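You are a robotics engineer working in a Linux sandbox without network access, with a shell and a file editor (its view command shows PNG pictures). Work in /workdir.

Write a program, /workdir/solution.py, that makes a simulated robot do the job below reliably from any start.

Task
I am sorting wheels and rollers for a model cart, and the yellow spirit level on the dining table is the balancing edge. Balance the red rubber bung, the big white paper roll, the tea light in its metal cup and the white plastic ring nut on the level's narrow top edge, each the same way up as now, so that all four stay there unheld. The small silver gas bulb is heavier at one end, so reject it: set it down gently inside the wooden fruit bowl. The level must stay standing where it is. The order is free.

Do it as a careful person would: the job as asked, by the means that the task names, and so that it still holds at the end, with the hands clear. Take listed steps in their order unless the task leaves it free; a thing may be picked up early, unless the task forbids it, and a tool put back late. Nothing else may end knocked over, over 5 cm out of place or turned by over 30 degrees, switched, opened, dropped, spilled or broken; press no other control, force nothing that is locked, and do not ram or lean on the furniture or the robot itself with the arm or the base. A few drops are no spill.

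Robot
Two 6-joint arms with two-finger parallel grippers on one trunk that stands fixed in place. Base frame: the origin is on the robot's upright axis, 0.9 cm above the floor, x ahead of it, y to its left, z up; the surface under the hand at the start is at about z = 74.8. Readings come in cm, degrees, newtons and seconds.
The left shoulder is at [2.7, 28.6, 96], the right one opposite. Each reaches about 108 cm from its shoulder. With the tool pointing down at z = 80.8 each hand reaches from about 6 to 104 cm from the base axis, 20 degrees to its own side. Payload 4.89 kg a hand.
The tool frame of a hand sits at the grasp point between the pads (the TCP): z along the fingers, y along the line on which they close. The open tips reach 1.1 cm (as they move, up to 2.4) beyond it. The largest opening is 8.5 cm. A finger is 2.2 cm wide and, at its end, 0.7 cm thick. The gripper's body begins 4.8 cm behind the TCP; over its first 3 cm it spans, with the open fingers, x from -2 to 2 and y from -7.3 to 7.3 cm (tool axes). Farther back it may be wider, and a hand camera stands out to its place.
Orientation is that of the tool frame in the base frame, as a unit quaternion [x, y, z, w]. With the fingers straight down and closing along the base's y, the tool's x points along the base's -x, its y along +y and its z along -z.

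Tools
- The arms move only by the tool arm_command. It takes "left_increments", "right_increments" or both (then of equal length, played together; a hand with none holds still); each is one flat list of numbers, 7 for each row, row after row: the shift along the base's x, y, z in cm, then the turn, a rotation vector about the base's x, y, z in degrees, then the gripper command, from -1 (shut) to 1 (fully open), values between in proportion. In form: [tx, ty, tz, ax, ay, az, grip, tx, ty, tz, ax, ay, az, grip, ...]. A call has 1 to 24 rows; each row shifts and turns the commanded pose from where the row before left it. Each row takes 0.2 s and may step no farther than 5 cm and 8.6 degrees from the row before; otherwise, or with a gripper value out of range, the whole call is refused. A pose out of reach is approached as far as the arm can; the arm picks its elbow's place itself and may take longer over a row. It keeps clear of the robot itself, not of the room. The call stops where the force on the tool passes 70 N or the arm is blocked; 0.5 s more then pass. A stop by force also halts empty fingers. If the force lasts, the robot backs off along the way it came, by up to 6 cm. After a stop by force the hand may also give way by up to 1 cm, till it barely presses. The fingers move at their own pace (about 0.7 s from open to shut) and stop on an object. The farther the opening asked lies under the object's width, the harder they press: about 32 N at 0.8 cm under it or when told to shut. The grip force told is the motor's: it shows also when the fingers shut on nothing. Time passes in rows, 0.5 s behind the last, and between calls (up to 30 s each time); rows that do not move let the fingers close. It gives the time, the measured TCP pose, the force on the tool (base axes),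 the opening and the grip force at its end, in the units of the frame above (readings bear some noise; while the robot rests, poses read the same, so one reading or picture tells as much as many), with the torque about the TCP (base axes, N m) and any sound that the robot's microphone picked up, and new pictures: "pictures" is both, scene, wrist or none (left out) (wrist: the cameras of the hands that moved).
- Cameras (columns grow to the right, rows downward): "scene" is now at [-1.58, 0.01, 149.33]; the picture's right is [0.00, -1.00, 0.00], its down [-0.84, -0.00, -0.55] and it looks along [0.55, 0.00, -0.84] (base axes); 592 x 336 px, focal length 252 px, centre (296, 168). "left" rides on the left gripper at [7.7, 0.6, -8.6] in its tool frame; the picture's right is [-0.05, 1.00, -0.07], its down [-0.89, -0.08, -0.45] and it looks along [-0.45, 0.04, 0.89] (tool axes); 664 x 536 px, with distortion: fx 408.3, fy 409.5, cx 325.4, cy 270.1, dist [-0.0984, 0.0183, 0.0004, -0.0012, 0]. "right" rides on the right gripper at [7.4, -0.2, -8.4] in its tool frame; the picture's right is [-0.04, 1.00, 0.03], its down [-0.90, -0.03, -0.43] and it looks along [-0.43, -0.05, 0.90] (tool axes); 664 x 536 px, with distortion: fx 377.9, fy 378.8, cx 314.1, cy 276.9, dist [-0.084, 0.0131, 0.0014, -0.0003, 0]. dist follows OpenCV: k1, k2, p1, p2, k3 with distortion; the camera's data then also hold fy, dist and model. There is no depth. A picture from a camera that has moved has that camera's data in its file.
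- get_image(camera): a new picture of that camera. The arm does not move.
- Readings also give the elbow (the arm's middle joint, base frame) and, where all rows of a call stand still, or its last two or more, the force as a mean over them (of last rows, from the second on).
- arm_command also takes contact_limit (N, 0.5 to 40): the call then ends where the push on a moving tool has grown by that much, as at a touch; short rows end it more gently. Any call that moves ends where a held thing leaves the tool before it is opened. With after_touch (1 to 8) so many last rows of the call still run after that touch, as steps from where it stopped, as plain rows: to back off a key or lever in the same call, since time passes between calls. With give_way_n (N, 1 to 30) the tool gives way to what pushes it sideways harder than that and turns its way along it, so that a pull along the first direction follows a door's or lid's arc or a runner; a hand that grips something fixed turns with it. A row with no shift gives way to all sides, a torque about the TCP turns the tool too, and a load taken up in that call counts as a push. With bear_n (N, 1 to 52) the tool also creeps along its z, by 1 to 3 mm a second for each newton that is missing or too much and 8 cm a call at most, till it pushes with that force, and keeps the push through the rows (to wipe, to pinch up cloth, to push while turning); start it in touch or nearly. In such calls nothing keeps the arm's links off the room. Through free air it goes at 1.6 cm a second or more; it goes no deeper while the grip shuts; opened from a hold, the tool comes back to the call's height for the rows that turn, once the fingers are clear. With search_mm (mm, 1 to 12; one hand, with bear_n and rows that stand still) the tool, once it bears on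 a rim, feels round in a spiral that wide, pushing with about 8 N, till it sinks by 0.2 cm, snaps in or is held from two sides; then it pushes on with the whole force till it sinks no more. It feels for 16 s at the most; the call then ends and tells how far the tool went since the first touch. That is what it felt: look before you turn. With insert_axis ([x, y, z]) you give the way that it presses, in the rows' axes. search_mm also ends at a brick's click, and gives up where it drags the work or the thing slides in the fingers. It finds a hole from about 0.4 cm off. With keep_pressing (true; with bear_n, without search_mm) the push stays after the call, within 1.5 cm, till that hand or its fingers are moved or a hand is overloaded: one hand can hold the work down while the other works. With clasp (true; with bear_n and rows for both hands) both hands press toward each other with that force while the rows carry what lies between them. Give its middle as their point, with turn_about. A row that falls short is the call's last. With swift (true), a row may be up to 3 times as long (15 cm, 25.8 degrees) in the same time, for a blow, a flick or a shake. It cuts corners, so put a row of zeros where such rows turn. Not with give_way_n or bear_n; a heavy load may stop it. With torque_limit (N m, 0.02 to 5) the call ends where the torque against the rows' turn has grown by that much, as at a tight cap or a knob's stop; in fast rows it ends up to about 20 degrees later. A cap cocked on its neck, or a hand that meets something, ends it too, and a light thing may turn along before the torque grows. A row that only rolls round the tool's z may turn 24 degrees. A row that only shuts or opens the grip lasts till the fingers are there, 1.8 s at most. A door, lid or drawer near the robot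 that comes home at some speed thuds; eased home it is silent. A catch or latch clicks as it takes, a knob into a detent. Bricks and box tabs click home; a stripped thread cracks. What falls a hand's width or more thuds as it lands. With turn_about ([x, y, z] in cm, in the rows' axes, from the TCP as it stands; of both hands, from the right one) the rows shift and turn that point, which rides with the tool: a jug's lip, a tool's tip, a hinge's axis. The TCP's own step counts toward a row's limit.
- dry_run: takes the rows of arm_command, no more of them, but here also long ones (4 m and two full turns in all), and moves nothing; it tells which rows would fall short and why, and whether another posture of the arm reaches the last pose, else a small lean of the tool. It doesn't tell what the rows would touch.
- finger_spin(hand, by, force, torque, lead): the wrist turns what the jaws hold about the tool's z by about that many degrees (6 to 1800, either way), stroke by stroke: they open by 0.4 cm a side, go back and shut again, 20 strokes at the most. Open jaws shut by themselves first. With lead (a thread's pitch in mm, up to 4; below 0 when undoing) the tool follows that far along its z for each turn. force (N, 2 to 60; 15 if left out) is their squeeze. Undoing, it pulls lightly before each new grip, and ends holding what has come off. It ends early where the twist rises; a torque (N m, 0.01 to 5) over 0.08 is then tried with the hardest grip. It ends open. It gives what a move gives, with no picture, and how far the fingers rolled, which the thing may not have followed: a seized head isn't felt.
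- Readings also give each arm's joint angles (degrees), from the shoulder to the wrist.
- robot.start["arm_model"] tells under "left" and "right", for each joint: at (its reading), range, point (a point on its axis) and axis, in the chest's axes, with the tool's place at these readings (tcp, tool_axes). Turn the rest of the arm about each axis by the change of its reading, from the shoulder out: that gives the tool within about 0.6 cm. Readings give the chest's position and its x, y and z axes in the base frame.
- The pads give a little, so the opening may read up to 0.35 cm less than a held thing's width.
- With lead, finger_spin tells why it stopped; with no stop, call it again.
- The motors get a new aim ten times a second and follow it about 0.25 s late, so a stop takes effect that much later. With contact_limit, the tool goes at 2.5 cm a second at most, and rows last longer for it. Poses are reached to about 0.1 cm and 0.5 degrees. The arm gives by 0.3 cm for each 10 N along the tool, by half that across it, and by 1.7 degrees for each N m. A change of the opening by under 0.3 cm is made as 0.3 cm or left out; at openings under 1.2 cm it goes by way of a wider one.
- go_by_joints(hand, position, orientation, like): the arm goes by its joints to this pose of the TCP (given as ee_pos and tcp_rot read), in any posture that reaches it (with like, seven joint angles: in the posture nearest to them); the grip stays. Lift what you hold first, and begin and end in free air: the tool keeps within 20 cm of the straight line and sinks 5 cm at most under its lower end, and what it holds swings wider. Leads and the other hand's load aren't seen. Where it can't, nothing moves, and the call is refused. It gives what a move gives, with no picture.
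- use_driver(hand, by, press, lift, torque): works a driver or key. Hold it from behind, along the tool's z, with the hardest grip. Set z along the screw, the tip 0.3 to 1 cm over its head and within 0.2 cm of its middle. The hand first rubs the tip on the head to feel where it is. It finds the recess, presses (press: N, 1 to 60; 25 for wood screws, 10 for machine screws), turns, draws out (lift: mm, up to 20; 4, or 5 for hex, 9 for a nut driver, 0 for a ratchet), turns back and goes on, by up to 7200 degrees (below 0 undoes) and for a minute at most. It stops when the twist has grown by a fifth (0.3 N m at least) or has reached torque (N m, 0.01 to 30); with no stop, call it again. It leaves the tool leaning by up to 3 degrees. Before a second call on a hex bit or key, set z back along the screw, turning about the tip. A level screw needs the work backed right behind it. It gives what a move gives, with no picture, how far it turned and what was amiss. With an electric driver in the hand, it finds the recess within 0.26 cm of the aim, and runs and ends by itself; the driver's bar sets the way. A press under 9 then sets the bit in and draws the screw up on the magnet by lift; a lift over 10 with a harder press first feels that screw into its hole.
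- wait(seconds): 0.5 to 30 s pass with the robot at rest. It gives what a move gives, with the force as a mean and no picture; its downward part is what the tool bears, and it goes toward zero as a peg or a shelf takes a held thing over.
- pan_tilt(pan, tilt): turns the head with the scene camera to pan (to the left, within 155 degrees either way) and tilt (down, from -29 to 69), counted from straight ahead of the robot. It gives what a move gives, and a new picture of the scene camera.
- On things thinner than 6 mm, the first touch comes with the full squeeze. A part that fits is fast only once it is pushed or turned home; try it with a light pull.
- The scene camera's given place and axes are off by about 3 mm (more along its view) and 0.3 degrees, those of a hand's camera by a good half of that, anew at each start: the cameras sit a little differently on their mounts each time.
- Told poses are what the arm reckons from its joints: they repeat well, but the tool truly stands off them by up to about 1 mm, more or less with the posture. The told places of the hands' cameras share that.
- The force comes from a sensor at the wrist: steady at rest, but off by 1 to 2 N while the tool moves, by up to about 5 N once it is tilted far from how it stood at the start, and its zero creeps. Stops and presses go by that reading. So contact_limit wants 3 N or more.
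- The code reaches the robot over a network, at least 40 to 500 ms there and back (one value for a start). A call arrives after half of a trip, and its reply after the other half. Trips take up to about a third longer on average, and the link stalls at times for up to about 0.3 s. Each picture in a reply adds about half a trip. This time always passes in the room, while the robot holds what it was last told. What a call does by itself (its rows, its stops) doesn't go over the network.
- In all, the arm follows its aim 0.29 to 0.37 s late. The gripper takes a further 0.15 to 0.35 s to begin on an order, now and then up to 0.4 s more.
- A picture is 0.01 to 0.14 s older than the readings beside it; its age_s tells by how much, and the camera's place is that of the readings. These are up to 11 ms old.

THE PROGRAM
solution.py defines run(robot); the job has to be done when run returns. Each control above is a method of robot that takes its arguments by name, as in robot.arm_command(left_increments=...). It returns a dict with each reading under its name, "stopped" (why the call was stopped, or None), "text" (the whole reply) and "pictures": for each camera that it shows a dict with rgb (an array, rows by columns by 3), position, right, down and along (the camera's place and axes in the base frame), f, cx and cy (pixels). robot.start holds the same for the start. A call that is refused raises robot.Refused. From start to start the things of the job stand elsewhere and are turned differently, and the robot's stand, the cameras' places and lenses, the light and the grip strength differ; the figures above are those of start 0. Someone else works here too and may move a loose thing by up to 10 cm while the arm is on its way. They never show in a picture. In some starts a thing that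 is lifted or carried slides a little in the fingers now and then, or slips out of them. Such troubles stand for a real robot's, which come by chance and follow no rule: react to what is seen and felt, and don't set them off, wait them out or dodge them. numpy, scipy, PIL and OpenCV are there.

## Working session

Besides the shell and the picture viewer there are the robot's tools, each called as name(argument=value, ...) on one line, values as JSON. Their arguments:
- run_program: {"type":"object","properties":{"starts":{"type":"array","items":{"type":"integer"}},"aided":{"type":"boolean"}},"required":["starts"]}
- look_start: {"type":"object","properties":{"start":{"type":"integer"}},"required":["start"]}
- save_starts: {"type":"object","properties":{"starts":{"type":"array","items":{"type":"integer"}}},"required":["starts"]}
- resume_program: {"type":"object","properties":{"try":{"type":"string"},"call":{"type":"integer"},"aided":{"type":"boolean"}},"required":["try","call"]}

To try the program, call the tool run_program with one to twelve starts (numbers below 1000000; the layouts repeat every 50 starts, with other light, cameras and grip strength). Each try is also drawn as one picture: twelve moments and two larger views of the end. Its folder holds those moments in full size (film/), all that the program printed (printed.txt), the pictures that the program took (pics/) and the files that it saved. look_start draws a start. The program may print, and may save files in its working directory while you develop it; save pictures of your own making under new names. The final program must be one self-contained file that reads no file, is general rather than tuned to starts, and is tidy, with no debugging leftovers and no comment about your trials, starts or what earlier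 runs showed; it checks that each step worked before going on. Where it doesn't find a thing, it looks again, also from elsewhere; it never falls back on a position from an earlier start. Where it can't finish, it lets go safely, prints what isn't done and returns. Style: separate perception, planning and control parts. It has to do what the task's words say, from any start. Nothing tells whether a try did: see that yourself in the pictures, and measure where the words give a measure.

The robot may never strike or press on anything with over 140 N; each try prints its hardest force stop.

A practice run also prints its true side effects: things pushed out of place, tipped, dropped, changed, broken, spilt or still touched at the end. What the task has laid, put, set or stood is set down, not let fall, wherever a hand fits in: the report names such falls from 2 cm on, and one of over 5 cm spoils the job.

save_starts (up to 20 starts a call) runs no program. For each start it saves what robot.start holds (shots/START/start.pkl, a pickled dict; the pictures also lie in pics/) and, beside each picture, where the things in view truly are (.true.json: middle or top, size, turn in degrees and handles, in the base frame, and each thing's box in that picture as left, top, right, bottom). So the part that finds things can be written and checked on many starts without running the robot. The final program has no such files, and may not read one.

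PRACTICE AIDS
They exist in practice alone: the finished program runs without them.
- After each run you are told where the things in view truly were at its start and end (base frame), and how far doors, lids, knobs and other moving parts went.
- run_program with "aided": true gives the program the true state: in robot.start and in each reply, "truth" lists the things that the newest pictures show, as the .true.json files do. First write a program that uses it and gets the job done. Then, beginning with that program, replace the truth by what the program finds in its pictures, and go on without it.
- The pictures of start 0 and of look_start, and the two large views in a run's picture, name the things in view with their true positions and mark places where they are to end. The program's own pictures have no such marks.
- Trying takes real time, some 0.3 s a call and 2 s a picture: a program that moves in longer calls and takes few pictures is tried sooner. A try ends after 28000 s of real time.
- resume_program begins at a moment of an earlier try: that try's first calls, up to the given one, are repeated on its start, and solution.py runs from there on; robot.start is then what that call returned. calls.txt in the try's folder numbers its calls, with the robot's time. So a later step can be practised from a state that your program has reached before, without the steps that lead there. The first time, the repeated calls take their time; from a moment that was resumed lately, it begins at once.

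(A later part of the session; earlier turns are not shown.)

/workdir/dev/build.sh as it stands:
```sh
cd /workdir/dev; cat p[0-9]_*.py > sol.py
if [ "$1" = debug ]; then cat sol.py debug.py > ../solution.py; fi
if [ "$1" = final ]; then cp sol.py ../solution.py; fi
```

```bash
cd /workdir/dev; cat p2_core.py p3_find.py
```

```text
# ======================================================================================
# Perception
# ======================================================================================

LEAST_LIKENESS = 0.5
COUNTS = np.float32(4096)       # for one unit, in images that are kept in 16 bits to save memory


class View:
    """A camera, the logarithm of its white-balanced picture, and where that shows the room."""

    def __init__(self, camera, colour, free):
        self.eye = np.array(camera["position"], float)
        self.axes = np.array([camera[key] for key in ("right", "down", "along")], float)
        self.focal = float(camera["f"]), float(camera.get("fy", camera["f"]))
        self.centre = float(camera["cx"]) - 0.5, float(camera["cy"]) - 0.5
        self.distortion = [float(k) for k in camera.get("dist", [0] * 5)]
        self.camera, self.free = {**camera, "rgb": None}, free
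        self._colour, self._edges = packed(colour), {}

    @classmethod
    def of(cls, picture):
        rgb = cv2.GaussianBlur(np.asarray(picture["rgb"], np.float32), (0, 0), 1.0)
        darkest = rgb.min(axis=2)
        low, high = np.percentile(darkest, (80, 97))
        white = rgb[(darkest >= low) & (darkest <= high)].mean(axis=0)
        free = np.zeros(darkest.shape, np.uint8)
        free[3:-3, 3:-3] = 1
        return cls(picture, np.log(rgb / (white + 1) + 0.07), free)

    @property
    def colour(self):
        return self._colour / COUNTS

    def colour_at(self, points):
        return sample(self._colour, self.project(points))

    def project(self, points):
        local = ((points - self.eye) @ self.axes.T).astype(np.float32)
        depth = np.maximum(local[..., 2], 0.5)
        x, y = local[..., 0] / depth, local[..., 1] / depth
        k1, k2, p1, p2, k3 = self.distortion
        r2 = np.minimum(x * x + y * y, 2.5)
        gain = 1 + r2 * (k1 + r2 * (k2 + r2 * k3)) + 2 * (p1 * y + p2 * x)
        return np.stack([(x * gain + p2 * r2) * self.focal[0] + self.centre[0],
                         (y * gain + p1 * r2) * self.focal[1] + self.centre[1]], axis=-1)

    def cover(self, points):
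        """A mask of the part of the picture that a convex body covers."""
        mask = np.zeros_like(self.free)
        ahead = points[(points - self.eye) @ self.axes[2] > 0.5]
        if len(ahead):
            cv2.fillConvexPoly(mask, cv2.convexHull(self.project(ahead)).astype(np.int32), 1)
        return mask

    def within(self, mask):
        view = copy(self)
        view.free = self.free * mask
        return view

    def without(self, bodies):
        """The view with some convex bodies, each given by its points, left out."""
        return self.within(sum(self.cover(points) for points in bodies) == 0)

    def warmth(self):
        """The view with nothing in it but how yellow or wooden things are."""
        tint = -np.diff(self.colour[..., 1:])
        return View(self.camera, np.log(np.clip(tint / 0.6, 0.25, 1) + 0.07), self.free)

    def shows(self, points):
        """The share of the points that lie in the free part of the picture."""
        return float(sample(self.free, self.project(np.atleast_2d(points))).mean())

    def emphasis(self):
        return 1.0

    def edges(self, blur):
        """The picture's edge field, spread out by about so many pixels."""
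        blur = 2 ** (round(2 * np.log2(max(blur, 1.0))) / 2)
        if blur not in self._edges:
            self._edges[blur] = packed(edge_field(self.colour, blur) * self.emphasis())
        return self._edges[blur]


class ClothView(View):
    """A view turned to look straight down, in which the cloth's stripes count for less."""

    def __init__(self, view, table):
        axes = (turn(Z, table.weave) * (1, -1, -1)).T
        depth, focal, size = view.eye[2] - table.height, 360.0, 800
        aim = axes @ view.axes[2]
        cx, cy = size / 2 - focal * aim[:2] / max(aim[2], 0.7)
        camera = dict(zip(("right", "down", "along"), axes), position=view.eye,
                      f=focal, cx=cx, cy=cy)
        x, y = np.meshgrid(np.arange(2, size, 4) - cx, np.arange(2, size, 4) - cy)
        pixels = view.project(view.eye + np.dstack([x, y, focal + 0 * x]) @ axes * (depth / focal))
        pixels = cv2.resize(pixels, (size, size))
        free = cv2.erode(sample(view.free, pixels), np.ones((3, 3), np.uint8))
        super().__init__(camera, sample(view.colour, pixels), free)
        self.oddness = packed(unlike_stripes(self.colour, int(min(16 * focal / depth, size / 2))))

    def emphasis(self):
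        return 0.35 + 0.65 / COUNTS * self.oddness[..., None]


def unlike_stripes(image, length):
    """From 0 to 1: how far edges stand out from those that run on along a row or a column."""
    across, down, _ = slope_products(image)
    slopes = np.sqrt([across.T, down])
    stripes = ndimage.median_filter(slopes.ravel(), length).reshape(slopes.shape)
    across, down = np.maximum(slopes - 1.5 * stripes, 0) ** 2
    excess = cv2.GaussianBlur(across.T + down, (0, 0), 1.4)
    return excess / (excess + 0.01 ** 2)


def packed(image):
    return np.int16(image * COUNTS)


def sample(image, pixels):
    """The image's values at the pixels, zero outside of it."""
    rows = pixels.reshape(-1, *pixels.shape[-2:]).astype(np.float32)
    values = cv2.remap(image, rows, None, cv2.INTER_LINEAR)
    values = values.reshape(pixels.shape[:-1] + image.shape[2:])
    return values / COUNTS if image.dtype == np.int16 else values


def slope_products(image):
    """The products xx, yy and xy of an image's slopes, summed over its channels."""
    products = np.zeros((3, *image.shape[:2]), np.float32)
    for channel in cv2.split(image):
        x, y = (cv2.Scharr(channel, -1, dx, 1 - dx, scale=1 / 32) for dx in (1, 0))
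        products += x * x, y * y, x * y
    return products


def edge_field(image, blur):
    """Edges as vectors at twice the angle of their normals, of length 1 on a clear edge's crest."""
    xx, yy, xy = (cv2.GaussianBlur(part, (0, 0), blur) for part in slope_products(image))
    crest = cv2.dilate(xx + yy, np.ones((3, 3), np.uint8))
    return np.dstack([xx - yy, 2 * xy]) / (0.8 * (xx + yy) + 0.2 * crest + 0.012 ** 2)[..., None]


def edge_support(view, thing, shifts, slack):
    """How much of the thing's outline lies on edges, for each shift of the thing."""
    points, directions = thing.outline(view.eye)
    distances = np.linalg.norm(points - view.eye, axis=1)
    weights = np.linalg.norm(np.cross(directions, points - view.eye), axis=1) / distances ** 2
    weights = np.float32(weights / weights.sum())
    dx, dy = unit(view.project(points + 0.05 * directions) - view.project(points)).T
    pixels = view.project(points + shifts[:, None])
    field = sample(view.edges(max(slack, 0.05) * view.focal[0] / distances.min()), pixels)
    agreement = field[..., 0] * (dy * dy - dx * dx) - field[..., 1] * (2 * dx * dy)
    free = sample(view.free, pixels)
    seen = np.maximum(free @ weights, thing.shape.least_seen)
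    return (np.maximum(agreement, 0) * free) @ weights / seen


def fuse(scores):
    """The mean over the better views, as a thing may be hidden in some."""
    return np.sort(scores, axis=0)[-3:].mean(axis=0)


def support(views, thing, shifts=np.zeros((1, 3)), slack=0.0):
    return fuse([edge_support(view, thing, shifts, slack) for view in views])


def best_match(views, guesses, span, step, axes=(X, Y)):
    """The best of the guesses, each shifted over a grid along the axes."""
    shifts = np.array(list(product(steps(span, step), repeat=len(axes)))) @ np.array(axes)
    scores = np.array([support(views, guess, shifts, step / 3) for guess in guesses])
    i, j = np.unravel_index(scores.argmax(), scores.shape)
    return replace(guesses[i], pose=guesses[i].pose.shifted(shifts[j]), score=float(scores[i, j]))


def turned_copies(thing, angles, axis=Z):
    return [replace(thing, pose=thing.pose.turned(turn(axis, angle))) for angle in angles]


def refine(views, thing, step, axes=(X, Y), turn_axis=None, resize=False):
    """Fits a thing in ever finer steps: its place, and its turn and size if asked."""
    while step > 0.02:
        thing = best_match(views, [thing], 2 * step, step, axes)
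        guesses = []
        if turn_axis is not None or resize:
            change = steps(2 * step, step) / np.abs(thing.shape.surface).max()
        if turn_axis is not None:
            guesses += turned_copies(thing, np.degrees(change), turn_axis)
        if resize:
            guesses += [replace(thing, scale=float(scale))
                        for scale in np.unique(np.clip(thing.scale + change / 2, 0.92, 1.08))]
        if guesses:
            thing = best_match(views, guesses, step, step, axes)
        step /= 2
    return replace(thing, score=float(support(views, thing)[0]))


def camera_error(picture, fingers):
    """How far a hand's camera sits off its told place, in tool axes, seen from its fingers."""
    views = [View.of(picture)]
    seen = refine(views, best_match(views, [fingers], 0.6, 0.15, (X, Y, Z)), 0.1, (X, Y, Z))
    return -fingers.pose.to_local(seen.position) if seen.score > 0.4 else np.zeros(3)


def hand_view(picture, fingers, error):
    """A hand camera's view with its place corrected and its own fingers left out."""
    view = View.of({**picture, "position": picture["position"] + fingers.pose.rotation @ error})
    return view.without(fingers.pose.to_world(block) for block in fingers.shape.blocks())


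def nearest(views, points, count=5):
    """The views that show the points from closest by."""
    points = np.atleast_2d(points)
    showing = [view for view in views if view.shows(points) > 0.35]
    return sorted(showing, key=lambda view: np.linalg.norm(view.eye - points.mean(axis=0)))[:count]


def plane_grid(height, cell, angle=0.0):
    """A level grid of points over all that the arms can reach in front of the robot."""
    x, y = np.meshgrid(steps(44, cell), steps(78, cell), indexing="ij")
    return Pose(np.array([60, 0, height]), turn(Z, angle)).to_world(np.dstack([x, y, 0 * x]))


def laid_flat(views, images, grid):
    """Each view's image on a grid, and where the view is free there."""
    for view, image in zip(views, images):
        pixels = view.project(grid)
        yield sample(image, pixels), sample(view.free, pixels)


def cloth_pattern(view):
    """The fine pattern in the bright parts of a view."""
    red, green, _ = cv2.split(view.colour)
    lit = cv2.erode(view.free * (red > -0.87), np.ones((11, 11), np.uint8))
    return packed(np.clip(green - cv2.GaussianBlur(green, (0, 0), 3), -0.05, 0.05) * lit)


def find_table(views):
    """The table lies at the height at which the views agree on the cloth's pattern."""
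    patterns = [cloth_pattern(view) for view in views]

    def agreement(height):
        flat = np.array([flat for flat, _ in laid_flat(views, patterns, plane_grid(height, 0.6, 25))])
        return (flat.sum(axis=0) ** 2 - (flat ** 2).sum(axis=0)).sum()

    height = 75.0
    for span, step in ((5.0, 0.5), (0.4, 0.05)):
        height = max(height + steps(span, step), key=agreement)

    pattern = sum(flat for flat, _ in laid_flat(views, patterns, plane_grid(height, 0.25)))
    yy, xx, xy = slope_products(cv2.GaussianBlur(pattern, (0, 0), 1.0))
    weave = np.degrees(np.angle(((xx - yy + 2j * xy) ** 2).sum())) / 4

    grid = plane_grid(height, 0.25, weave)
    seen = dark = False
    for red, free in laid_flat(views, (view.colour[..., 0] for view in views), grid):
        seen, dark = seen | (free > 0), dark | (red * free < -1)
    cloth = seen & ~dark
    rows, columns = (longest_run(cloth.sum(axis) > 0.5 * seen.sum(axis)) for axis in (1, 0))
    return Table(float(height), float(weave), grid[rows, columns] @ turn(Z, weave))


def longest_run(flags):
    """First and last index of the longest run of true flags; short gaps don't count."""
    runs, _ = ndimage.label(ndimage.binary_closing(flags, iterations=16) | flags)
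    longest = np.bincount(runs[runs > 0], minlength=1).argmax()
    return np.flatnonzero(runs == longest)[[0, -1]]


def warm_map(views, table, grid):
    """The share of the views that see yellow or wood at each point of a grid over the table."""
    warm = (np.float32(view.warmth().colour[..., 0] > -0.56) for view in views)
    flat, free = map(np.array, zip(*laid_flat(views, warm, grid)))
    share = (flat * free).sum(axis=0) / np.maximum(free.sum(axis=0), min(2, len(views)))
    return share * (table.inset(grid) > 0)


def best_spot(image, grid, inside, around):
    """Where a map is highest within one mask and lowest within another."""
    kernel = np.float32(inside / inside.sum() - around / around.sum())
    response = cv2.filter2D(image, -1, kernel, borderType=cv2.BORDER_CONSTANT)
    return response.max(), grid[np.unravel_index(response.argmax(), response.shape)]


def find_level(views, table):
    grid = plane_grid(table.height + LEVEL.height / 2, 0.5)
    warm = warm_map(views, table, grid)
    x, y = np.meshgrid(steps(28, 0.5), steps(28, 0.5), indexing="ij")
    spots = []
    for angle in range(0, 180, 3):
        along, across, _ = np.abs(np.dstack([x, y, 0 * x]) @ turn(Z, angle)).transpose(2, 0, 1)
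        bar = (along < LEVEL.cap) & (across < LEVEL.half_width)
        flanks = (along < 27) & (across < 5.5) & ((across > 3) | (along > LEVEL.half_length))
        spots.append((*best_spot(warm, grid, bar, flanks), angle))
    contrast, spot, angle = max(spots, key=lambda entry: entry[0])
    level = Thing(LEVEL, Pose(spot - LEVEL.height / 2 * Z, turn(Z, angle)))
    views = nearest(views, level.surface())
    if contrast < 0.35 or not views:
        return None
    level = best_match(views, turned_copies(level, steps(3, 0.75)), 2.0, 0.25)
    level = refine(views, level, 0.15, turn_axis=Z, resize=True)
    return level if level.score > 0.5 else None


def find_bowl(views, table):
    grid = plane_grid(table.height + 7, 0.5)
    radius = np.hypot(*np.meshgrid(steps(18, 0.5), steps(18, 0.5)))
    contrast, spot = best_spot(warm_map(views, table, grid), grid, (radius > 8) & (radius < 13),
                               (radius > 14) & (radius < 18))
    bowl = Thing(BOWL, Pose(spot - 7 * Z, np.eye(3)))
    views = nearest(views, bowl.surface())
    if contrast < 0.35 or not views:
        return None
    bowl = best_match(views, [replace(bowl, scale=s) for s in 1 + steps(0.06, 0.02)], 3.0, 0.3)
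    bowl = refine(views, bowl, 0.15, resize=True)
    return bowl if bowl.score > 0.55 else None


def find_hook(views, bowl):
    """The hook is fixed in the bowl, so only its heading is open."""
    guesses = turned_copies(replace(bowl, shape=HOOK), np.arange(0, 360, 2.0))
    scores = [np.mean([edge_support(view, guess, np.zeros((1, 3)), 0.15) for view in views])
              for guess in guesses]
    return replace(guesses[int(np.argmax(scores))], score=float(max(scores)))


def busy_spots(cloth_views, table):
    """Spots on the table with edges that the cloth's stripes don't explain, the busiest first."""
    grid = plane_grid(table.height + 1, 0.25)
    flats = laid_flat(cloth_views, (view.oddness for view in cloth_views), grid)
    busy = fuse([cv2.GaussianBlur(oddness * free, (0, 0), 5) for oddness, free in flats])
    peaks = (busy == ndimage.maximum_filter(busy, 15)) & (busy > 0.3) & (table.inset(grid) > 0)
    return grid[peaks][np.argsort(-busy[peaks])][:25] - Z


def resting(shape, foot, stance):
    """The shape resting on a point in some stance; on its side, at every heading."""
    thing = Thing(shape, Pose(foot, turn(Y, shape.tilt(stance))))
    thing = replace(thing, pose=thing.pose.shifted(foot - thing.foot))
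    return turned_copies(thing, range(0, 360, 15) if thing.lying else [0])


def colours(views, thing):
    """The thing's own colour, and how much the middle of its end face differs from that."""
    found = []
    for view in views:
        patch = thing.pose.to_world(thing.shape.patch(thing.pose.to_local(view.eye)))
        middle = 0.35 * patch + 0.65 * patch.mean(axis=0)
        outer, inner = view.colour_at(patch), view.colour_at(middle)
        found.append([*np.median(outer, axis=0), np.median(np.abs(inner - outer).mean(axis=1))])
    return np.median(found, axis=0)


def likeness(views, thing):
    """The support for a small thing's outline, less what speaks against it being that thing."""
    *colour, contrast = colours(views, thing)
    shape, tint = thing.shape, np.ptp(colour)
    if shape.colour == "silver":
        runs_on = support(views, thing, np.outer((-1, 1), thing.axis) * shape.length).max()
        doubts = np.maximum([runs_on - 0.15, tint - 0.12, contrast - 0.08], 0)
        return thing.score - doubts @ (0.5, 0.2, 0.5)
    right_colour = colour[0] - colour[1] > 0.42 if shape.colour == "red" else tint < 0.42
    right_face = thing.lying or (contrast > 0.17) == (shape.core > 0)
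    return thing.score if right_colour and right_face else 0.0


def fit_thing(views, shape, foot, stances, span):
    """The best fit of a small thing that rests within the span around a point."""
    fits = []
    for stance in stances:
        thing = best_match(views, resting(shape, foot, stance), span, 0.35)
        thing = refine(views, thing, 0.16, turn_axis=Z if thing.lying else None)
        fits.append(replace(thing, score=likeness(views, thing)))
    return max(fits, key=lambda fit: fit.score)


def find_small_things(views, scene, stances):
    """The small things on the table, on the level or in the bowl, and the spots left unexplained."""
    table, level, bowl = scene.table, scene.things[LEVEL], scene.things[BOWL]
    cloth = [ClothView(view.without([level.surface(), bowl.surface()]), table) for view in views]
    inside = [view.within(view.cover(bowl.outline(view.eye)[0])) for view in views]
    on_table = [(cloth, spot) for spot in busy_spots(cloth, table)]
    on_level = [(views, level.pose.to_world(x * X + LEVEL.height * Z)) for x in steps(20, 4)]
    in_bowl = [(inside, bowl.position + (x, y, BOWL.floor)) for x, y in product(steps(5, 5), repeat=2)]
    ranked = []
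    for shape in SMALL_THINGS:
        for seat_views, spot in on_table + (in_bowl if shape is BULB else on_level):
            witnesses = nearest(seat_views, spot, 4)
            if witnesses:
                thing = fit_thing(witnesses, shape, spot, stances[shape], 2.5)
                ranked.append((thing.score + 0.03 * len(witnesses), thing))
    found = {}
    for _, thing in sorted(ranked, key=lambda entry: -entry[0]):
        taken = any(flat_distance(thing.position, other.position) < other.shape.radius + 0.5
                    for other in found.values())
        if thing.score > LEAST_LIKENESS and not taken:
            found.setdefault(thing.shape, thing)
    known = np.vstack([thing.surface() for thing in (level, bowl, *found.values())])
    return found, [spot for _, spot in on_table if flat_distance(known, spot).min() > 2.5]


def track(view, table, thing, stances):
    """A small thing found again near where it rested, or None."""
    seen = fit_thing([ClothView(view, table)], thing.shape, thing.foot, stances, 1.4)
    return seen if seen.score > LEAST_LIKENESS else None


def track_load(view, fingers, load):
    """A held thing, which may have slid down between the pads, or None if it doesn't show."""
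    held = replace(load, pose=(fingers.pose @ load.pose).shifted(-1.8 * Z))
    seen = best_match([view], [held], 2.0, 0.1, [Z])
    tips = fingers.pose.to_world(fingers.shape.tip * Z)
    between_pads = seen.foot[2] + seen.height > tips[2] - 0.2
    return seen.relative_to(fingers.pose) if seen.score > 0.4 and between_pads else None


def track_level(view, level):
    """The level's sideways place, made exact from close by, or None if it isn't there."""
    across, warmth = [level.pose.rotation[:, 1]], view.warmth()
    seen = best_match([warmth], turned_copies(level, steps(3, 1)), 2.5, 0.15, across)
    seen = refine([view, warmth], seen, 0.1, across, turn_axis=Z)
    return seen if seen.score > 0.57 else None


def track_bowl(view, bowl):
    """The bowl found again where it stood, or None."""
    seen = refine([view], best_match([view], [bowl], 0.8, 0.2, (X, Y, Z)), 0.1, (X, Y, Z))
    return seen if seen.score > 0.55 else None
```

```bash
cd /workdir/dev; cat debug.py; echo ------; cat t_plan.py; echo ------; cat t_tail.py; echo ------; cat rl.py; echo -----; cat slips.py; echo ----; cat ed.py show.py showlog.py; ls /workdir /workdir/*/ | head -80
```

```text
# ---------------------------------------------------------------- debug wrapper
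import pickle as _pickle, time as _time, traceback as _tb
_NAMES={BUNG:'rubber bung',ROLL:'new tag roll',TEA_LIGHT:'tea light',NUT:'tap back nut',BULB:'gas bulb',LEVEL:'spirit level',BOWL:'fruit bowl',HOOK:'fruit bowl'}
_T={}; _LOG=[]; _OUT=[]; _print=print
def print(*a):
    t=' '.join(map(str,a)); _OUT.append(t)
    if not t.startswith((' ','touch','NOW')): _print('[%d]'%(len(_LOG)-1),t[:160])
class _Proxy:
    def __init__(s,r):
        s._r=r; s.start=r.start; s.Refused=r.Refused; s._keep('start',{},r.start)
    def _keep(s,name,kw,rep):
        d={k:v for k,v in rep.items() if k!='pictures'}
        d['pictures']={c:{k:v for k,v in p.items() if k!='rgb'} for c,p in (rep.get('pictures') or {}).items()}
        d['call']=name; d['kw']=kw; d['stack']=[f.name for f in _tb.extract_stack()[-8:-2]]; _LOG.append(d)
        for t in rep.get('truth') or []:
            if 'centre' in t: _T[t['name']]=t
    def __getattr__(s,name):
        f=getattr(s._r,name)
        def call(**kw):
            rep=f(**kw); s._keep(name,kw,rep); return rep
        return call
def _err(t):
    if t is None: return 'None'
    T=_T.get(_NAMES[t.shape])
    if not T: return '%s at %s sc%.2f'%(t.shape.name,t.position.round(2),t.score)
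    c=np.array(T['centre'],float)
    if t.shape in(LEVEL,BOWL,HOOK): c[2]=T['foot_top_z'][0]
    a=''
    if t.shape is BULB: a='a%.0f'%((heading(t.axis)-T['yaw']+270)%360-180)
    if t.shape is HOOK: a='a%.0f'%((heading(t.pose.rotation[:,0])-T['yaw']+180)%360-180)
    if t.shape is LEVEL: a='a%.1f'%((heading(t.pose.rotation[:,0])-T['yaw']+90)%180-90)
    return '%s e%s %s sc%.2f tilt %.0f/%s'%(t.shape.name,(t.position-c).round(2),a,t.score,np.degrees(np.arccos(np.clip(t.axis[2],-1,1))),T['tilt'])
def _pack(x):
    if isinstance(x,Thing) and hasattr(x.shape,'name'): return ('thing',x.shape.name,x.position,x.pose.rotation,x.scale,x.score)
    if isinstance(x,Pose): return ('pose',x.position,x.rotation)
    if isinstance(x,(int,float,str)): return x
def _wrap(name,show):
    f=globals().get(name)
    if f is None: return
    def g(*a,**k):
        t0=_time.time(); r=f(*a,**k)
        _LOG[-1].setdefault('perc',[]).append((name,[_pack(x) for x in a],_pack(r)))
        print('  [%d] %s: %s (%.1fs)'%(len(_LOG)-1,name,show(r,*a),_time.time()-t0)); return r
    globals()[name]=g
for _n in('find_level','find_bowl','find_hook','track','track_level','track_bowl','track_base','search_near'): _wrap(_n,lambda r,*a:_err(r))
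_wrap('find_small_things',lambda r,*a:'\n      '+'\n      '.join(_err(t) for t in r[0].values())+'\n      clutter '+' '.join('%.0f,%.0f'%tuple(c[:2]) for c in r[1]))
_wrap('find_table',lambda r,*a:'%.2f vs %s'%(r.height,_T.get('spirit level',{}).get('foot_top_z')))
_wrap('track_load',lambda r,v,f,load:'None' if r is None else 'moved %s '%(r.position-load.position).round(2)+_err(r.carried_by(f.pose))+' w%.2f'%f.shape.opening)
_wrap('plan_transfer',lambda r,sc,t,*a:t.shape.name+' NO PLAN' if r is None else '%s %s cost %.1f lean %.0f at %s'%(t.shape.name,r.arm.name,r.cost,np.degrees(np.arcsin(r.rotation[2,0])),r.place.point.round(1)))
_wrap('plan_path',lambda r,sp,a,b,st:'%s n%d z %s'%('load' if sp.loaded else 'free',len(r),' '.join('%.0f'%(p.position[2]-sp.floor) for p in r[::2]) if sp.loaded else ''))
_lower=Job.lower
def _lower2(self,hand,place,goal):
    try: _lower(self,hand,place,goal)
    finally: print('  touch',(hand.pose.position-goal.position).round(2),hand.reading('force'),hand.squeeze)
Job.lower=_lower2
_grip=Hand.grip
def _grip2(self,shape):
    try: _grip(self,shape)
    finally: print('  grip asked %.2f'%self.opening,self.width,self.squeeze)
Hand.grip=_grip2
_run=run
def run(robot):
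    try: _run(_Proxy(robot))
    except Exception as e: _OUT.append(_tb.format_exc()); _print('CRASH',repr(e),[(f.name,f.lineno) for f in _tb.extract_tb(e.__traceback__)[-3:]])
    finally:
        _pickle.dump(_LOG,open('log.pkl','wb')); open('out.txt','w').write('\n'.join(_OUT)+'\n')
------
from common import *
from sol import *
import time,sys
N={'rubber bung':BUNG,'new tag roll':ROLL,'tea light':TEA_LIGHT,'tap back nut':NUT,'gas bulb':BULB}
def true_scene(s):
    T=truth(s); z=T['spirit level']['foot_top_z'][0]; th={}
    th[LEVEL]=Thing(LEVEL,Pose(np.r_[T['spirit level']['centre'][:2],z],turn(Z,T['spirit level']['yaw'])))
    b=T['fruit bowl_top']; th[BOWL]=Thing(BOWL,Pose(np.r_[b['top'][:2],z],np.eye(3))); th[HOOK]=Thing(HOOK,Pose(np.r_[b['top'][:2],z],turn(Z,b['yaw'])))
    for n,sh in N.items():
        if n in T: th[sh]=Thing(sh,Pose(np.array(T[n]['centre']),turn(Z,T[n]['yaw']-90)@turn(Y,90) if sh is BULB else np.eye(3)))
    x0=min(40,min(t.position[0] for t in th.values())-8,th[BOWL].position[0]-24)
    return Scene(Table(z,0,np.array([[x0,-64,z],[130,100,z]])),th,[])
def good(): return [s for s in starts() if 'fruit bowl_top' in truth(s) and 'spirit level' in truth(s)]
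def pose(d,h): return Pose(np.array(d[h+'_ee_pos']),Rotation.from_quat(d[h+'_tcp_rot']).as_matrix())
def one(sc,t,way_up):
    sh=t.shape; t0=time.time()
    try:
        pl=plan_transfer(sc,t,way_up,[])
        if pl is None: return f'| {sh.name} NOPLAN '
        t1=time.time(); g=grasp_pose(t,pl.rotation); load=t.relative_to(g); q=pl.place.tool_pose(sc,load)
        sp=Space(sc,pl.arm,8.5); a=plan_path(sp,pl.arm.rest,g.shifted(Z*LOOK_HEIGHT),4); ca=sp.clearance(a).min()
        sp=Space(sc,pl.arm,load.width(Y),load); t2=time.time(); b=plan_path(sp,raised(g,CARRY_HEIGHT),raised(q,pl.place.approach,1),2); cb=sp.clearance(b).min(); t3=time.time()
        u=sc.things[sh]=load.carried_by(q)
        sp=Space(sc,pl.arm,load.width(Y)+1.4); cc=sp.clearance(plan_path(sp,raised(q,max(pl.place.approach,u.height+2),1),pl.arm.rest,3)).min()
        return '| %s %s c%.1f l%.0f %.1f %.1f %.1f h%.0f/%d t%.0f/%.0f '%(sh.name[-4:],pl.arm.name[0]+'E'*int(by_its_ends(load)),pl.cost,np.degrees(np.arcsin(pl.rotation[2,0])),ca,cb,cc,max(x.position[2] for x in b)-g.position[2],sum(load.carried_by(x).foot[2]>sc.table.height+2.7 for x in b),t1-t0,t3-t2)
    except Trouble as e: return f'| {sh.name} !!! {e} '
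def go(s):
    sc=true_scene(s); out=f'{s}: '
    for sh in SMALL_THINGS:
        if sh in sc.things: out+=one(sc,sc.things[sh],sc.things[sh].stance)
    return out
if __name__=='__main__':
    from multiprocessing import Pool
    for o in Pool(2).imap(go,good()): print(o)
------
from t_plan import *
def free_spot(sc,sh,rng):
    pts=np.vstack([t.surface() for s,t in sc.things.items() if s is not sh and s is not HOOK]); lv=sc.things[LEVEL]
    while 1:
        p=sc.things[sh].position; q=lv.pose.to_world(X*np.clip(lv.pose.to_local(p)[0],-18,18)); p=p+(q-p)*rng.uniform(0,1.2)+rng.normal(0,3,3); p[2]=sc.table.height
        if flat_distance(pts,p).min()>np.hypot(sh.radius,sh.length/2): return p
def go(s):
    rng=np.random.default_rng(s); out=f'{s}: '
    for case in sys.argv[1:]:
        sc=true_scene(s)
        if case=='bulb':
            while 1:
                t=resting(BULB,sc.things[BOWL].position+np.r_[rng.uniform(-8,8,2),1.2],0)[rng.integers(24)]
                if flat_distance(t.surface(),sc.things[BOWL].position).max()<9.3 and cKDTree(t.surface()).query(sc.things[HOOK].surface())[0].min()>.3: break
            out+='r%.1f'%flat_distance(t.position,sc.things[BOWL].position); w=0
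        else:
            sh={'roll':ROLL,'bung':BUNG,'tea':TEA_LIGHT}[case[:-1]]; w=1
            T=resting(sh,free_spot(sc,sh,rng),0 if case[-1]=='0' else -1); t=T[rng.integers(len(T))]
            out+=' %s a%.0f d%.0f'%(t.position[:2].round(),heading(t.axis),sc.things[LEVEL].pose.to_local(t.position)[1])
        sc.things[t.shape]=t; r=one(sc,t,w); out+=r
        for k in range(3):
            if sc.things[t.shape].stance!=w and 'NOPL' not in r and '!!' not in r: r=one(sc,sc.things[t.shape],w); out+=r
    return out
if __name__=='__main__':
    from multiprocessing import Pool
    O=Pool(2).map(go,good())
    for o in O[:int(os.environ.get('N',20))]: print(o)
    print('fail',sum(o.count('NOPLAN')+o.count('!!!') for o in O),'of',len(O)*len(sys.argv[1:]))
------
"""run logs"""
from common import *
from sol import *
import sys,time
SH={s.name:s for s in (*WHEELS,BULB,LEVEL,BOWL,HOOK)}
NAMES={BUNG:'rubber bung',ROLL:'new tag roll',TEA_LIGHT:'tea light',NUT:'tap back nut',BULB:'gas bulb',LEVEL:'spirit level',BOWL:'fruit bowl',HOOK:'fruit bowl'}
def unpack(x):
    if isinstance(x,tuple) and x[0]=='thing': return Thing(SH[x[1]],Pose(x[2],x[3]),x[4],x[5])
    if isinstance(x,tuple) and x[0]=='pose': return Pose(x[1],x[2])
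    return x
class Run:
    def __init__(s,name):
        s.name=name; s.L=pickle.load(open(f'/workdir/runs/{name}/log.pkl','rb')); s.files={}; s.hand={}; s.T=[]; T={}
        for h in('left','right'):
            F=sorted(glob.glob(f'/workdir/runs/{name}/pics/*_{h}.png')); I=[i for i,d in enumerate(s.L) if h in d['pictures']]
            assert len(F)==len(I),(name,h,len(F),len(I))
            for i,f in zip(I,F):
                if i: s.files[i]=f; s.hand[i]=h
        for d in s.L:
            T={**T,**{t['name']:t for t in d.get('truth') or [] if 'centre' in t}}; s.T.append(T)
        s.files=dict(sorted(s.files.items())); s._err={}
    def picture(s,i): return {**s.L[i]['pictures'][s.hand[i]],'rgb':cv2.imread(s.files[i])[:,:,::-1].copy()}
    def tool(s,i,h=None): h=h or s.hand[i]; d=s.L[i]; return Pose(np.array(d[h+'_ee_pos']),Rotation.from_quat(d[h+'_tcp_rot']).as_matrix())
    def width(s,i): return min(s.L[i][s.hand[i]+'_grip_width'],8.5)
    def fingers(s,i): return Thing(Fingers(s.width(i)),s.tool(i))
    def error(s,h):
        f=f'/workdir/dev/cache/{s.name}_{h}.npy'
        if h not in s._err:
            if not os.path.exists(f): np.save(f,np.median([camera_error(s.picture(i),s.fingers(i)) for i in [i for i in s.files if s.hand[i]==h][:4]],0))
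            s._err[h]=np.load(f)
        return s._err[h]
    def view(s,i): return hand_view(s.picture(i),s.fingers(i),s.error(s.hand[i]))
    def calls(s,fn):
        return [(i,[unpack(x) for x in a],unpack(r)) for i,d in enumerate(s.L) for n,a,r in d.get('perc',[]) if n==fn]
    def true(s,i,sh):
        t=s.T[i][NAMES[sh]]; c=np.array(t['centre'],float)
        if sh in(LEVEL,BOWL,HOOK): c[2]=t['foot_top_z'][0]
        return Thing(sh,Pose(c,turn(Z,t['yaw']-90)@turn(Y,90) if sh is BULB else turn(Z,t['yaw'])))
def runs(*pats): return [os.path.basename(os.path.dirname(f)) for p in pats for f in sorted(glob.glob(f'/workdir/runs/{p}/log.pkl'))]
def draw(view,things=(),cols=((0,255,0),(255,0,0),(0,255,255)),mask=True):
    im=np.clip((np.exp(view.colour[:,:,::-1])-.07)*200,0,255).astype(np.uint8).copy()
    if mask: im[cv2.Canny((view.free*255).astype(np.uint8),50,100)>0]=(255,255,0)
    for t,c in zip(things,cols):
        if t is None: continue
        for p in view.project(t.outline(view.eye)[0]): cv2.circle(im,(int(round(p[0])),int(round(p[1]))),1,c,-1)
    return im
def crop(view,im,point,r,size=220,text=''):
    p=view.project(np.array([point]))[0]; k=size/(2*r*view.focal[0]/max((point-view.eye)@view.axes[2],1))
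    o=cv2.warpAffine(im,np.float32([[k,0,size/2-k*p[0]],[0,k,size/2-k*p[1]]]),(size,size),flags=cv2.INTER_CUBIC)
    cv2.putText(o,text,(2,12),0,.42,(0,0,0),3); cv2.putText(o,text,(2,12),0,.42,(0,255,255),1); return o
-----
import pickle,glob,sys,numpy as np
N=['rubber bung','new tag roll','tea light','tap back nut','gas bulb']
for f in sorted(sum([glob.glob('/workdir/runs/%s/log.pkl'%p) for p in sys.argv[1:]],[])):
    L=pickle.load(open(f,'rb')); T={}; TT=[]
    for d in L: T={**T,**{t['name']:t for t in d.get('truth') or [] if 'centre' in t}}; TT.append(T)
    if 'spirit level' not in T: continue
    z=T['spirit level']['foot_top_z'][0]
    for i,d in enumerate(L):
        if i<2 or 'time_s' not in d or 'release' in d['stack'] or 'grip' in d['stack']: continue
        h='left' if 'left_increments' in d['kw'] else 'right'; p=np.array(L[i-1][h+'_ee_pos']); q=np.array(d[h+'_ee_pos'])
        for n in N:
            if n not in TT[i-1]: continue
            a=TT[i-1][n]; b=TT[i][n]; c=TT[min(i+6,len(L)-1)][n]
            held=np.linalg.norm(a['centre']-p)<4.5 and (L[i-1][h+'_gripper_force']>2 or n=='tea light' and L[i-1][h+'_grip_width']<3.85) 
            if not held: continue
            if 'left the tool' in (d['stopped'] or '') or np.linalg.norm(b['centre']-q)>5:
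                print(f.split('/')[-2],i,n,d['stack'][-3],'from h%.1f'%(a['foot_top_z'][0]-z),'hand to h%.1f'%(q[2]-z),'rows',len(d['kw'][h+'_increments'])//7,(d['stopped'] or '')[8:17],'-> h%.1f'%(c['foot_top_z'][0]-z),'tilt',c['tilt'],'moved %.0f'%np.linalg.norm(np.subtract(c['centre'],a['centre'])[:2]))
            else:
                s=(b['centre']-q)[2]-(a['centre']-p)[2]
                if s<-.3: print('     slide',f.split('/')[-2],i,n,d['stack'][-3],'%.1f'%s,'tilt',b['tilt'])
----
def sub(f,*pairs):
    s=open(f).read()
    for a,b in pairs:
        assert s.count(a)==1,(f,a,s.count(a))
        s=s.replace(a,b)
    open(f,'w').write(s)
def between(f,a,b,new):
    s=open(f).read(); assert s.count(a)==1,(f,a,s.count(a)); i=s.index(a); j=s.index(b,i+1) if b else len(s)
    open(f,'w').write(s[:i]+new+s[j:])
"""show.py RUN ncol scale i j k : pictures with found (green) and true (blue) outlines"""
from rl import *
R=Run(sys.argv[1]); n=int(sys.argv[2]); sc=float(sys.argv[3]); ims=[]
for a in sys.argv[4:]:
    if ':' in a: R=Run(a.split(':')[0]); a=a.split(':')[1]
    i=int(a); v=R.view(i)
    found=[unpack(r) for f,_,r in R.L[i].get('perc',[]) if isinstance(r,tuple) and r[0]=='thing' and 'load' not in f]
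    im=draw(v,found,[(0,255,0)]*len(found),mask=False) if not os.environ.get('RAW') else draw(v,mask=False)
    im=cv2.resize(im,None,fx=sc,fy=sc,interpolation=cv2.INTER_AREA); cv2.putText(im,'%s %d'%(R.name[4:],i),(3,14),0,.5,(0,255,255),1); ims.append(im)
cv2.imwrite('/tmp/a.png',grid(ims,n))
import pickle,sys,numpy as np
L=pickle.load(open(f'/workdir/runs/{sys.argv[1]}/log.pkl','rb')); a,b=int(sys.argv[2]),int(sys.argv[3]); name=sys.argv[4] if len(sys.argv)>4 else None
for i,d in enumerate(L):
    if a<=i<=b:
        h='left' if 'left_increments' in d['kw'] else 'right'; r=np.array(d['kw'].get(h+'_increments',[0]*7)).reshape(-1,7)
        T=[(t['centre'],t['yaw'],t['tilt']) for t in d.get('truth') or [] if name and name in t['name'] and 'centre' in t]
        if 'time_s' in d: print(i,'%.1f'%d['time_s'],h[0],'/'.join(x for x in d['stack'][-3:-1]),len(r),'g%.2f'%((r[-1,6]+1)*4.25),d[h+'_ee_pos'],'w',d[h+'_grip_width'],d[h+'_gripper_force'],'F',d[h+'_force'],T or '',(d['stopped'] or '')[:110])
/workdir:
dev
dump.py
pics
runs
shots
solution.py
start0

/workdir/dev/:
base_explore.py
build.sh
cache
chair.py
common.py
debug.py
ed.py
fg.py
geo.py
grips.py
lay.py
mont.py
old
p0_head.py
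p1_models.py
p2_core.py
p3_find.py
p5_plan.py
p6_control.py
rl.py
show.py
showlog.py
slips.py
sol.py
t_bowl.py
t_bulb.py
t_bulb2.py
t_bulbpics.py
t_close.py
t_diag.py
t_diag2.py
t_fs.py
t_height.py
t_id.py
t_pad.py
t_pad2.py
t_plan.py
t_rep.py
t_slide.py
t_survey.py
t_sv.py
t_tail.py
t_tex.py
t_tr.py
z.py

/workdir/pics/:

/workdir/runs/:
003_start14
004_start0
004_start11
004_start12
004_start16
004_start17
004_start18
004_start19
004_start2
004_start3
004_start5
004_start8
004_start9
005_start0
005_start1
006_start1
007_start1
008_start1
009_start1
010_start0
010_start2
```

```bash
cd /workdir/dev; time python t_plan.py
```

```text
0: | bulb l c4.2 l10 11.0 0.9 2.0 h13/17 t3/0 |  nut r c0.6 l-0 8.4 1.5 4.5 h7/7 t0/0 | ight l c0.7 l10 3.4 1.8 4.0 h7/7 t0/0 | bung r c0.8 l-0 7.5 1.8 4.1 h8/8 t0/0 | roll r c0.5 l-0 8.4 1.5 5.1 h9/9 t0/0 
1: | bulb l c4.8 l10 6.8 1.0 2.3 h13/13 t3/0 |  nut r c0.4 l-0 13.3 1.5 4.4 h7/6 t0/0 | ight l c0.6 l-0 7.0 1.8 3.8 h7/9 t0/0 | bung r c1.0 l-0 5.9 2.3 4.2 h8/7 t0/0 | roll r c0.8 l-0 8.3 1.5 5.2 h9/8 t0/0 
2: | bulb l c5.8 l10 14.0 0.6 2.3 h13/13 t3/0 |  nut r c0.3 l-0 14.0 1.4 4.7 h7/7 t0/0 | ight l c0.5 l-0 5.5 1.8 3.8 h7/7 t0/0 | bung l c0.7 l-0 8.3 2.3 3.9 h8/8 t0/0 | roll r c1.0 l-0 5.0 1.5 4.7 h9/8 t0/0 
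3: | bulb l c5.7 l10 8.5 1.2 0.8 h13/18 t2/0 |  nut r c0.4 l-0 14.5 1.5 4.6 h7/9 t0/0 | ight r c1.1 l-10 7.5 1.3 4.5 h7/7 t0/0 | bung l c0.5 l-0 10.8 2.3 4.0 h8/7 t0/0 | roll l c0.5 l-0 8.4 2.7 4.7 h9/9 t0/0 
4: | bulb l c5.0 l10 11.7 1.0 2.1 h13/14 t3/0 |  nut r c0.5 l-0 13.2 1.5 4.5 h7/7 t0/0 | ight r c0.6 l-0 13.2 1.8 4.3 h7/10 t0/0 | bung l c0.6 l-0 12.4 2.9 4.0 h8/8 t0/0 | roll l c0.4 l-0 8.0 3.0 4.6 h9/9 t0/0 
5: | bulb l c5.6 l10 13.8 1.0 2.6 h13/15 t3/0 |  nut r c1.0 l10 8.2 1.5 4.6 h7/7 t0/0 | ight r c0.5 l-0 13.0 1.8 4.4 h7/6 t0/0 | bung l c0.3 l-0 8.4 2.3 3.9 h8/8 t0/0 | roll l c0.3 l-0 7.8 3.1 4.6 h9/10 t0/0 
6: | bulb l c4.4 l10 9.8 1.1 1.9 h13/16 t3/0 |  nut r c0.5 l-0 14.6 1.5 4.4 h7/6 t0/0 | ight r c0.6 l-0 8.4 1.8 4.6 h7/7 t0/0 | bung l c0.6 l-0 13.5 2.3 3.8 h8/7 t0/0 | roll r c0.9 l-0 8.4 1.5 5.5 h9/9 t0/0 
7: | bulb l c5.7 l10 13.8 0.7 2.4 h13/12 t3/0 |  nut l c0.5 l-0 8.1 1.5 4.0 h7/7 t0/0 | ight r c0.3 l-0 13.8 1.8 4.5 h7/7 t0/0 | bung r c0.8 l-0 8.2 2.3 4.3 h8/8 t0/0 | roll l c0.4 l-0 5.6 1.4 4.6 h9/9 t0/0 
8: | bulb r c4.5 l10 5.8 1.1 2.0 h13/14 t3/0 |  nut r c0.3 l-0 14.2 1.5 4.2 h7/6 t0/0 | ight r c0.4 l-0 8.4 1.6 4.1 h7/6 t0/0 | bung l c0.4 l-0 7.9 2.4 3.9 h8/8 t0/0 | roll l c0.6 l-0 8.4 1.5 2.8 h9/8 t0/0 
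9: | bulb l c5.4 l10 13.0 0.6 2.2 h13/13 t2/0 |  nut r c0.3 l-0 5.3 1.5 4.7 h7/7 t0/0 | ight l c0.3 l-0 7.6 1.8 3.9 h7/7 t0/0 | bung l c0.7 l-0 7.8 2.3 4.0 h8/8 t0/0 | roll r c0.6 l-0 8.4 1.5 5.3 h9/9 t0/0 
10: | bulb r c5.2 l10 11.2 1.0 1.9 h13/13 t3/0 |  nut r c0.2 l-0 8.6 1.4 4.6 h7/9 t0/0 | ight r c0.7 l-0 11.5 1.8 4.3 h7/7 t0/0 | bung l c0.5 l-0 7.7 2.3 3.9 h8/8 t0/0 | roll l c0.6 l-0 8.4 3.8 4.7 h9/9 t0/0 
11: | bulb l c6.0 l-10 5.0 2.0 2.3 h13/19 t3/0 |  nut r c0.2 l-0 8.4 1.5 4.3 h7/8 t0/0 | ight l c0.3 l-0 4.4 1.8 4.1 h7/7 t0/0 | bung r c0.5 l-0 9.5 1.6 3.9 h8/7 t0/0 | roll l c0.5 l-0 5.1 3.5 4.6 h9/9 t0/0 
12: | bulb l c6.3 l10 6.1 1.7 1.0 h13/39 t1/1 |  nut r c0.7 l-0 13.2 1.5 4.1 h7/7 t0/0 | ight l c0.4 l-0 13.2 1.8 4.0 h7/9 t0/0 | bung r c0.5 l-0 7.3 2.2 4.0 h8/8 t0/0 | roll l c0.8 l-0 5.8 3.0 4.9 h9/9 t0/0 
13: | bulb l c5.5 l10 12.9 0.7 2.5 h13/13 t4/0 |  nut l c0.5 l-0 11.8 1.5 4.0 h7/6 t0/0 | ight l c0.4 l-0 6.1 1.8 3.9 h7/6 t0/0 | bung r c0.8 l-0 10.0 2.9 4.1 h8/12 t0/0 | roll l c1.1 l10 5.2 1.5 2.2 h9/8 t0/0 
14: | bulb l c5.2 l10 13.1 0.8 1.8 h13/14 t3/0 |  nut r c0.5 l-0 9.7 1.5 4.4 h7/6 t0/0 | ight r c0.4 l-0 13.1 1.8 4.3 h7/6 t0/0 | bung l c0.4 l-0 8.7 2.3 3.8 h8/7 t0/0 | roll r c0.6 l-0 8.4 1.7 4.9 h9/8 t0/0 
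15: | bulb l c5.0 l10 9.8 1.0 1.0 h13/14 t4/0 |  nut r c0.7 l-0 10.4 1.5 4.3 h7/7 t0/0 | ight r c0.5 l-0 14.4 1.8 4.2 h7/7 t0/0 | bung l c0.2 l-0 8.6 2.6 4.0 h8/9 t0/0 | roll l c0.7 l-0 7.9 1.6 4.7 h9/8 t0/0 
16: | bulb l c5.4 l10 7.0 1.1 2.1 h13/14 t3/0 |  nut l c0.3 l-0 5.4 1.5 3.8 h7/10 t0/0 | ight l c0.3 l-0 5.0 1.8 4.0 h7/7 t0/0 | bung r c1.1 l-10 7.1 2.2 4.4 h8/7 t0/0 | roll r c1.0 l-0 8.4 1.5 5.1 h9/8 t0/0 
17: | bulb l c7.5 l30 8.4 0.4 0.8 h13/15 t3/0 |  nut l c0.4 l-0 5.4 1.5 3.9 h7/7 t0/0 | ight r c0.7 l-0 9.6 1.8 4.7 h7/7 t0/0 | bung r c0.7 l-0 3.7 2.3 4.0 h8/8 t0/0 | roll l c0.7 l-0 6.3 3.3 4.8 h9/9 t0/0 
18: | bulb l c6.0 l10 14.6 0.7 1.8 h13/13 t3/0 |  nut r c0.7 l-0 9.1 1.1 4.4 h7/7 t0/0 | ight l c0.7 l-0 3.5 1.8 3.9 h7/10 t0/0 | bung r c0.5 l-0 6.4 2.3 3.9 h8/8 t0/0 | roll l c0.7 l-0 6.0 1.5 4.8 h9/9 t0/0 
19: | bulb l c5.2 l10 11.6 1.2 1.5 h13/18 t3/0 |  nut r c0.7 l-0 12.7 1.5 4.2 h7/7 t0/0 | ight r c0.6 l10 3.6 1.8 4.1 h7/7 t0/0 | bung l c2.5 l30 5.2 2.2 4.1 h8/8 t0/0 | roll r c0.4 l-0 8.4 1.6 5.1 h9/8 t0/0 
20: | bulb l c4.8 l10 2.6 0.6 1.5 h13/14 t3/0 |  nut r c0.3 l-0 11.3 1.5 4.6 h7/7 t0/0 | ight r c1.0 l10 7.9 1.8 4.5 h7/7 t0/0 | bung l c0.7 l-0 10.1 2.3 3.9 h8/8 t0/0 | roll l c0.7 l-0 5.5 1.5 4.6 h9/9 t0/0 
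21: | bulb l c6.1 l10 10.2 1.0 1.5 h13/14 t3/0 |  nut l c0.3 l-0 8.5 1.5 4.0 h7/7 t0/0 | ight r c0.6 l-0 8.0 1.8 4.4 h7/7 t0/0 | bung r c0.8 l-0 11.9 2.3 4.5 h8/8 t0/0 | roll r c1.2 l-0 8.4 1.5 5.2 h9/9 t0/0 
22: | bulb l c5.2 l10 12.8 0.5 2.6 h13/13 t4/0 |  nut r c0.3 l-0 12.7 1.5 4.7 h7/7 t0/0 | ight r c0.4 l-0 8.6 1.8 4.5 h7/7 t0/0 | bung l c0.8 l-0 8.9 2.3 3.7 h8/8 t0/0 | roll l c0.4 l-0 2.2 1.6 3.0 h9/9 t0/0 
23: | bulb l c5.6 l10 12.9 1.1 0.7 h13/23 t3/0 |  nut r c0.6 l-0 10.9 1.5 4.3 h7/7 t0/0 | ight l c0.5 l-0 9.2 1.8 3.9 h7/7 t0/0 | bung l c0.3 l-0 11.9 2.8 4.1 h8/8 t0/0 | roll r c0.6 l-0 8.4 1.5 4.9 h9/9 t0/0 
24: | bulb l c5.7 l10 11.1 0.9 1.3 h13/16 t3/0 |  nut r c0.5 l-0 8.4 1.5 4.3 h7/7 t0/0 | ight r c0.4 l-0 8.8 1.8 4.4 h7/7 t0/0 | bung l c0.7 l-0 11.8 2.3 4.0 h8/8 t0/0 | roll l c0.5 l-0 8.4 1.5 4.6 h9/9 t0/0 
25: | bulb r c5.1 l10 7.4 0.8 1.3 h13/16 t4/0 |  nut r c0.4 l-0 10.4 1.5 4.7 h7/7 t0/0 | ight r c0.6 l-0 8.7 1.8 4.4 h7/7 t0/0 | bung l c0.4 l-0 7.1 2.3 3.9 h8/8 t0/0 | roll r c0.7 l-0 8.4 1.5 5.3 h9/9 t0/0 
26: | bulb l c10.6 l-20 5.5 0.5 2.7 h19/34 t5/5 |  nut r c0.7 l-0 13.3 1.5 4.3 h7/7 t0/0 | ight r c0.7 l-0 14.4 1.8 4.1 h7/10 t0/0 | bung l c0.8 l10 3.7 2.3 4.0 h8/8 t0/0 | roll r c0.6 l-0 8.4 1.5 4.6 h9/9 t0/0 
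27: | bulb r c7.2 l10 5.7 0.8 1.4 h13/14 t2/0 |  nut l c0.3 l-0 6.5 1.5 2.4 h7/7 t0/0 | ight r c0.3 l-0 11.4 1.8 4.2 h7/7 t0/0 | bung l c0.4 l-0 3.6 2.2 2.8 h8/7 t0/0 | roll l c0.8 l-0 7.7 1.5 4.6 h9/9 t0/0 
28: | bulb l c6.7 l-10 8.1 1.7 2.4 h13/18 t3/0 |  nut r c0.5 l-0 7.8 1.5 4.3 h7/7 t0/0 | ight l c0.5 l-0 4.6 1.8 4.0 h7/7 t0/0 | bung r c0.4 l-0 13.8 2.3 4.1 h8/8 t0/0 | roll l c0.4 l-0 8.4 2.9 5.0 h9/10 t0/0 
29: | bulb l c4.9 l10 12.7 1.1 1.7 h13/23 t3/1 |  nut r c0.4 l-0 8.5 1.5 4.5 h7/6 t0/0 | ight r c0.7 l-0 10.6 1.8 4.3 h7/8 t0/0 | bung l c0.5 l-0 6.1 2.3 4.0 h8/7 t0/0 | roll r c0.3 l-0 8.4 3.0 4.7 h9/8 t0/0 
30: | bulb l c9.4 l-20 6.6 0.8 2.5 h13/20 t4/0 |  nut r c0.6 l-0 12.2 1.5 4.3 h7/6 t0/0 | ight l c0.4 l-0 8.4 1.8 4.0 h7/6 t0/0 | bung l c0.7 l-0 8.7 2.3 4.1 h8/7 t0/0 | roll r c0.6 l-0 8.4 1.5 4.9 h9/8 t0/0 
31: | bulb l c8.5 l30 6.0 0.3 1.8 h13/38 t5/4 |  nut r c0.4 l-0 14.0 1.5 4.5 h7/8 t0/0 | ight r c0.5 l-0 12.8 1.8 4.2 h7/6 t0/0 | bung r c0.6 l-0 4.3 2.3 3.9 h8/7 t0/0 | roll l c0.7 l-0 4.4 1.5 3.5 h9/8 t0/0 
32: | bulb l c6.2 l10 14.3 0.7 1.4 h13/15 t3/0 |  nut r c0.3 l-0 12.6 1.5 4.3 h7/8 t0/0 | ight l c0.4 l-0 7.6 1.8 4.0 h7/6 t0/0 | bung l c0.4 l-0 12.4 2.3 4.1 h8/7 t0/0 | roll l c0.8 l-0 5.4 1.5 5.1 h9/8 t0/0 
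33: | bulb l c5.4 l10 13.8 0.9 1.8 h13/13 t3/0 |  nut l c0.7 l-0 6.1 0.7 3.9 h7/7 t0/0 | ight l c0.5 l-0 9.2 1.8 4.2 h7/7 t0/0 | bung l c0.5 l-0 11.2 2.3 4.3 h8/8 t0/0 | roll r c0.4 l-0 8.4 1.6 5.1 h9/8 t0/0 
34: | bulb l c5.1 l10 2.8 0.4 1.3 h13/13 t3/0 |  nut r c0.3 l-0 13.6 1.5 4.8 h7/6 t0/0 | ight l c0.3 l-0 5.9 1.8 2.2 h7/6 t0/0 | bung r c0.5 l-0 12.2 2.3 4.4 h8/7 t0/0 | roll r c0.6 l-0 8.4 2.8 5.4 h9/9 t0/0 
35: | bulb l c4.7 l10 10.6 0.6 2.0 h13/14 t3/0 |  nut r c1.0 l10 8.8 1.5 4.6 h7/6 t0/0 | ight r c0.6 l-0 12.2 1.8 4.4 h7/6 t0/0 | bung l c0.7 l-0 7.0 2.3 3.8 h8/7 t0/0 | roll r c0.6 l-0 8.4 2.4 4.9 h9/9 t0/0 
36: | bulb r c5.5 l10 4.9 1.1 2.6 h13/16 t3/0 |  nut l c0.3 l-0 7.0 1.5 3.8 h7/7 t0/0 | ight r c0.8 l10 8.2 1.8 4.6 h7/7 t0/0 | bung l c0.2 l-0 3.4 1.7 3.9 h8/8 t0/0 | roll r c0.9 l-0 8.4 1.5 5.5 h9/9 t0/0 
37: | bulb l c4.6 l10 7.3 1.4 2.1 h13/17 t4/0 |  nut r c0.4 l-0 10.0 1.5 4.5 h7/6 t0/0 | ight r c0.5 l-0 11.1 1.8 4.4 h7/6 t0/0 | bung l c0.5 l-0 6.4 2.3 3.8 h8/7 t0/0 | roll l c0.8 l-0 4.8 1.5 4.8 h9/9 t0/0 
real	1m45.032s
user	3m25.882s
sys	0m0.839s
```

```bash
cd /workdir/dev; sh build.sh debug; python -c "import ast;ast.parse(open('/workdir/solution.py').read())"
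```

```text
(no output)
```

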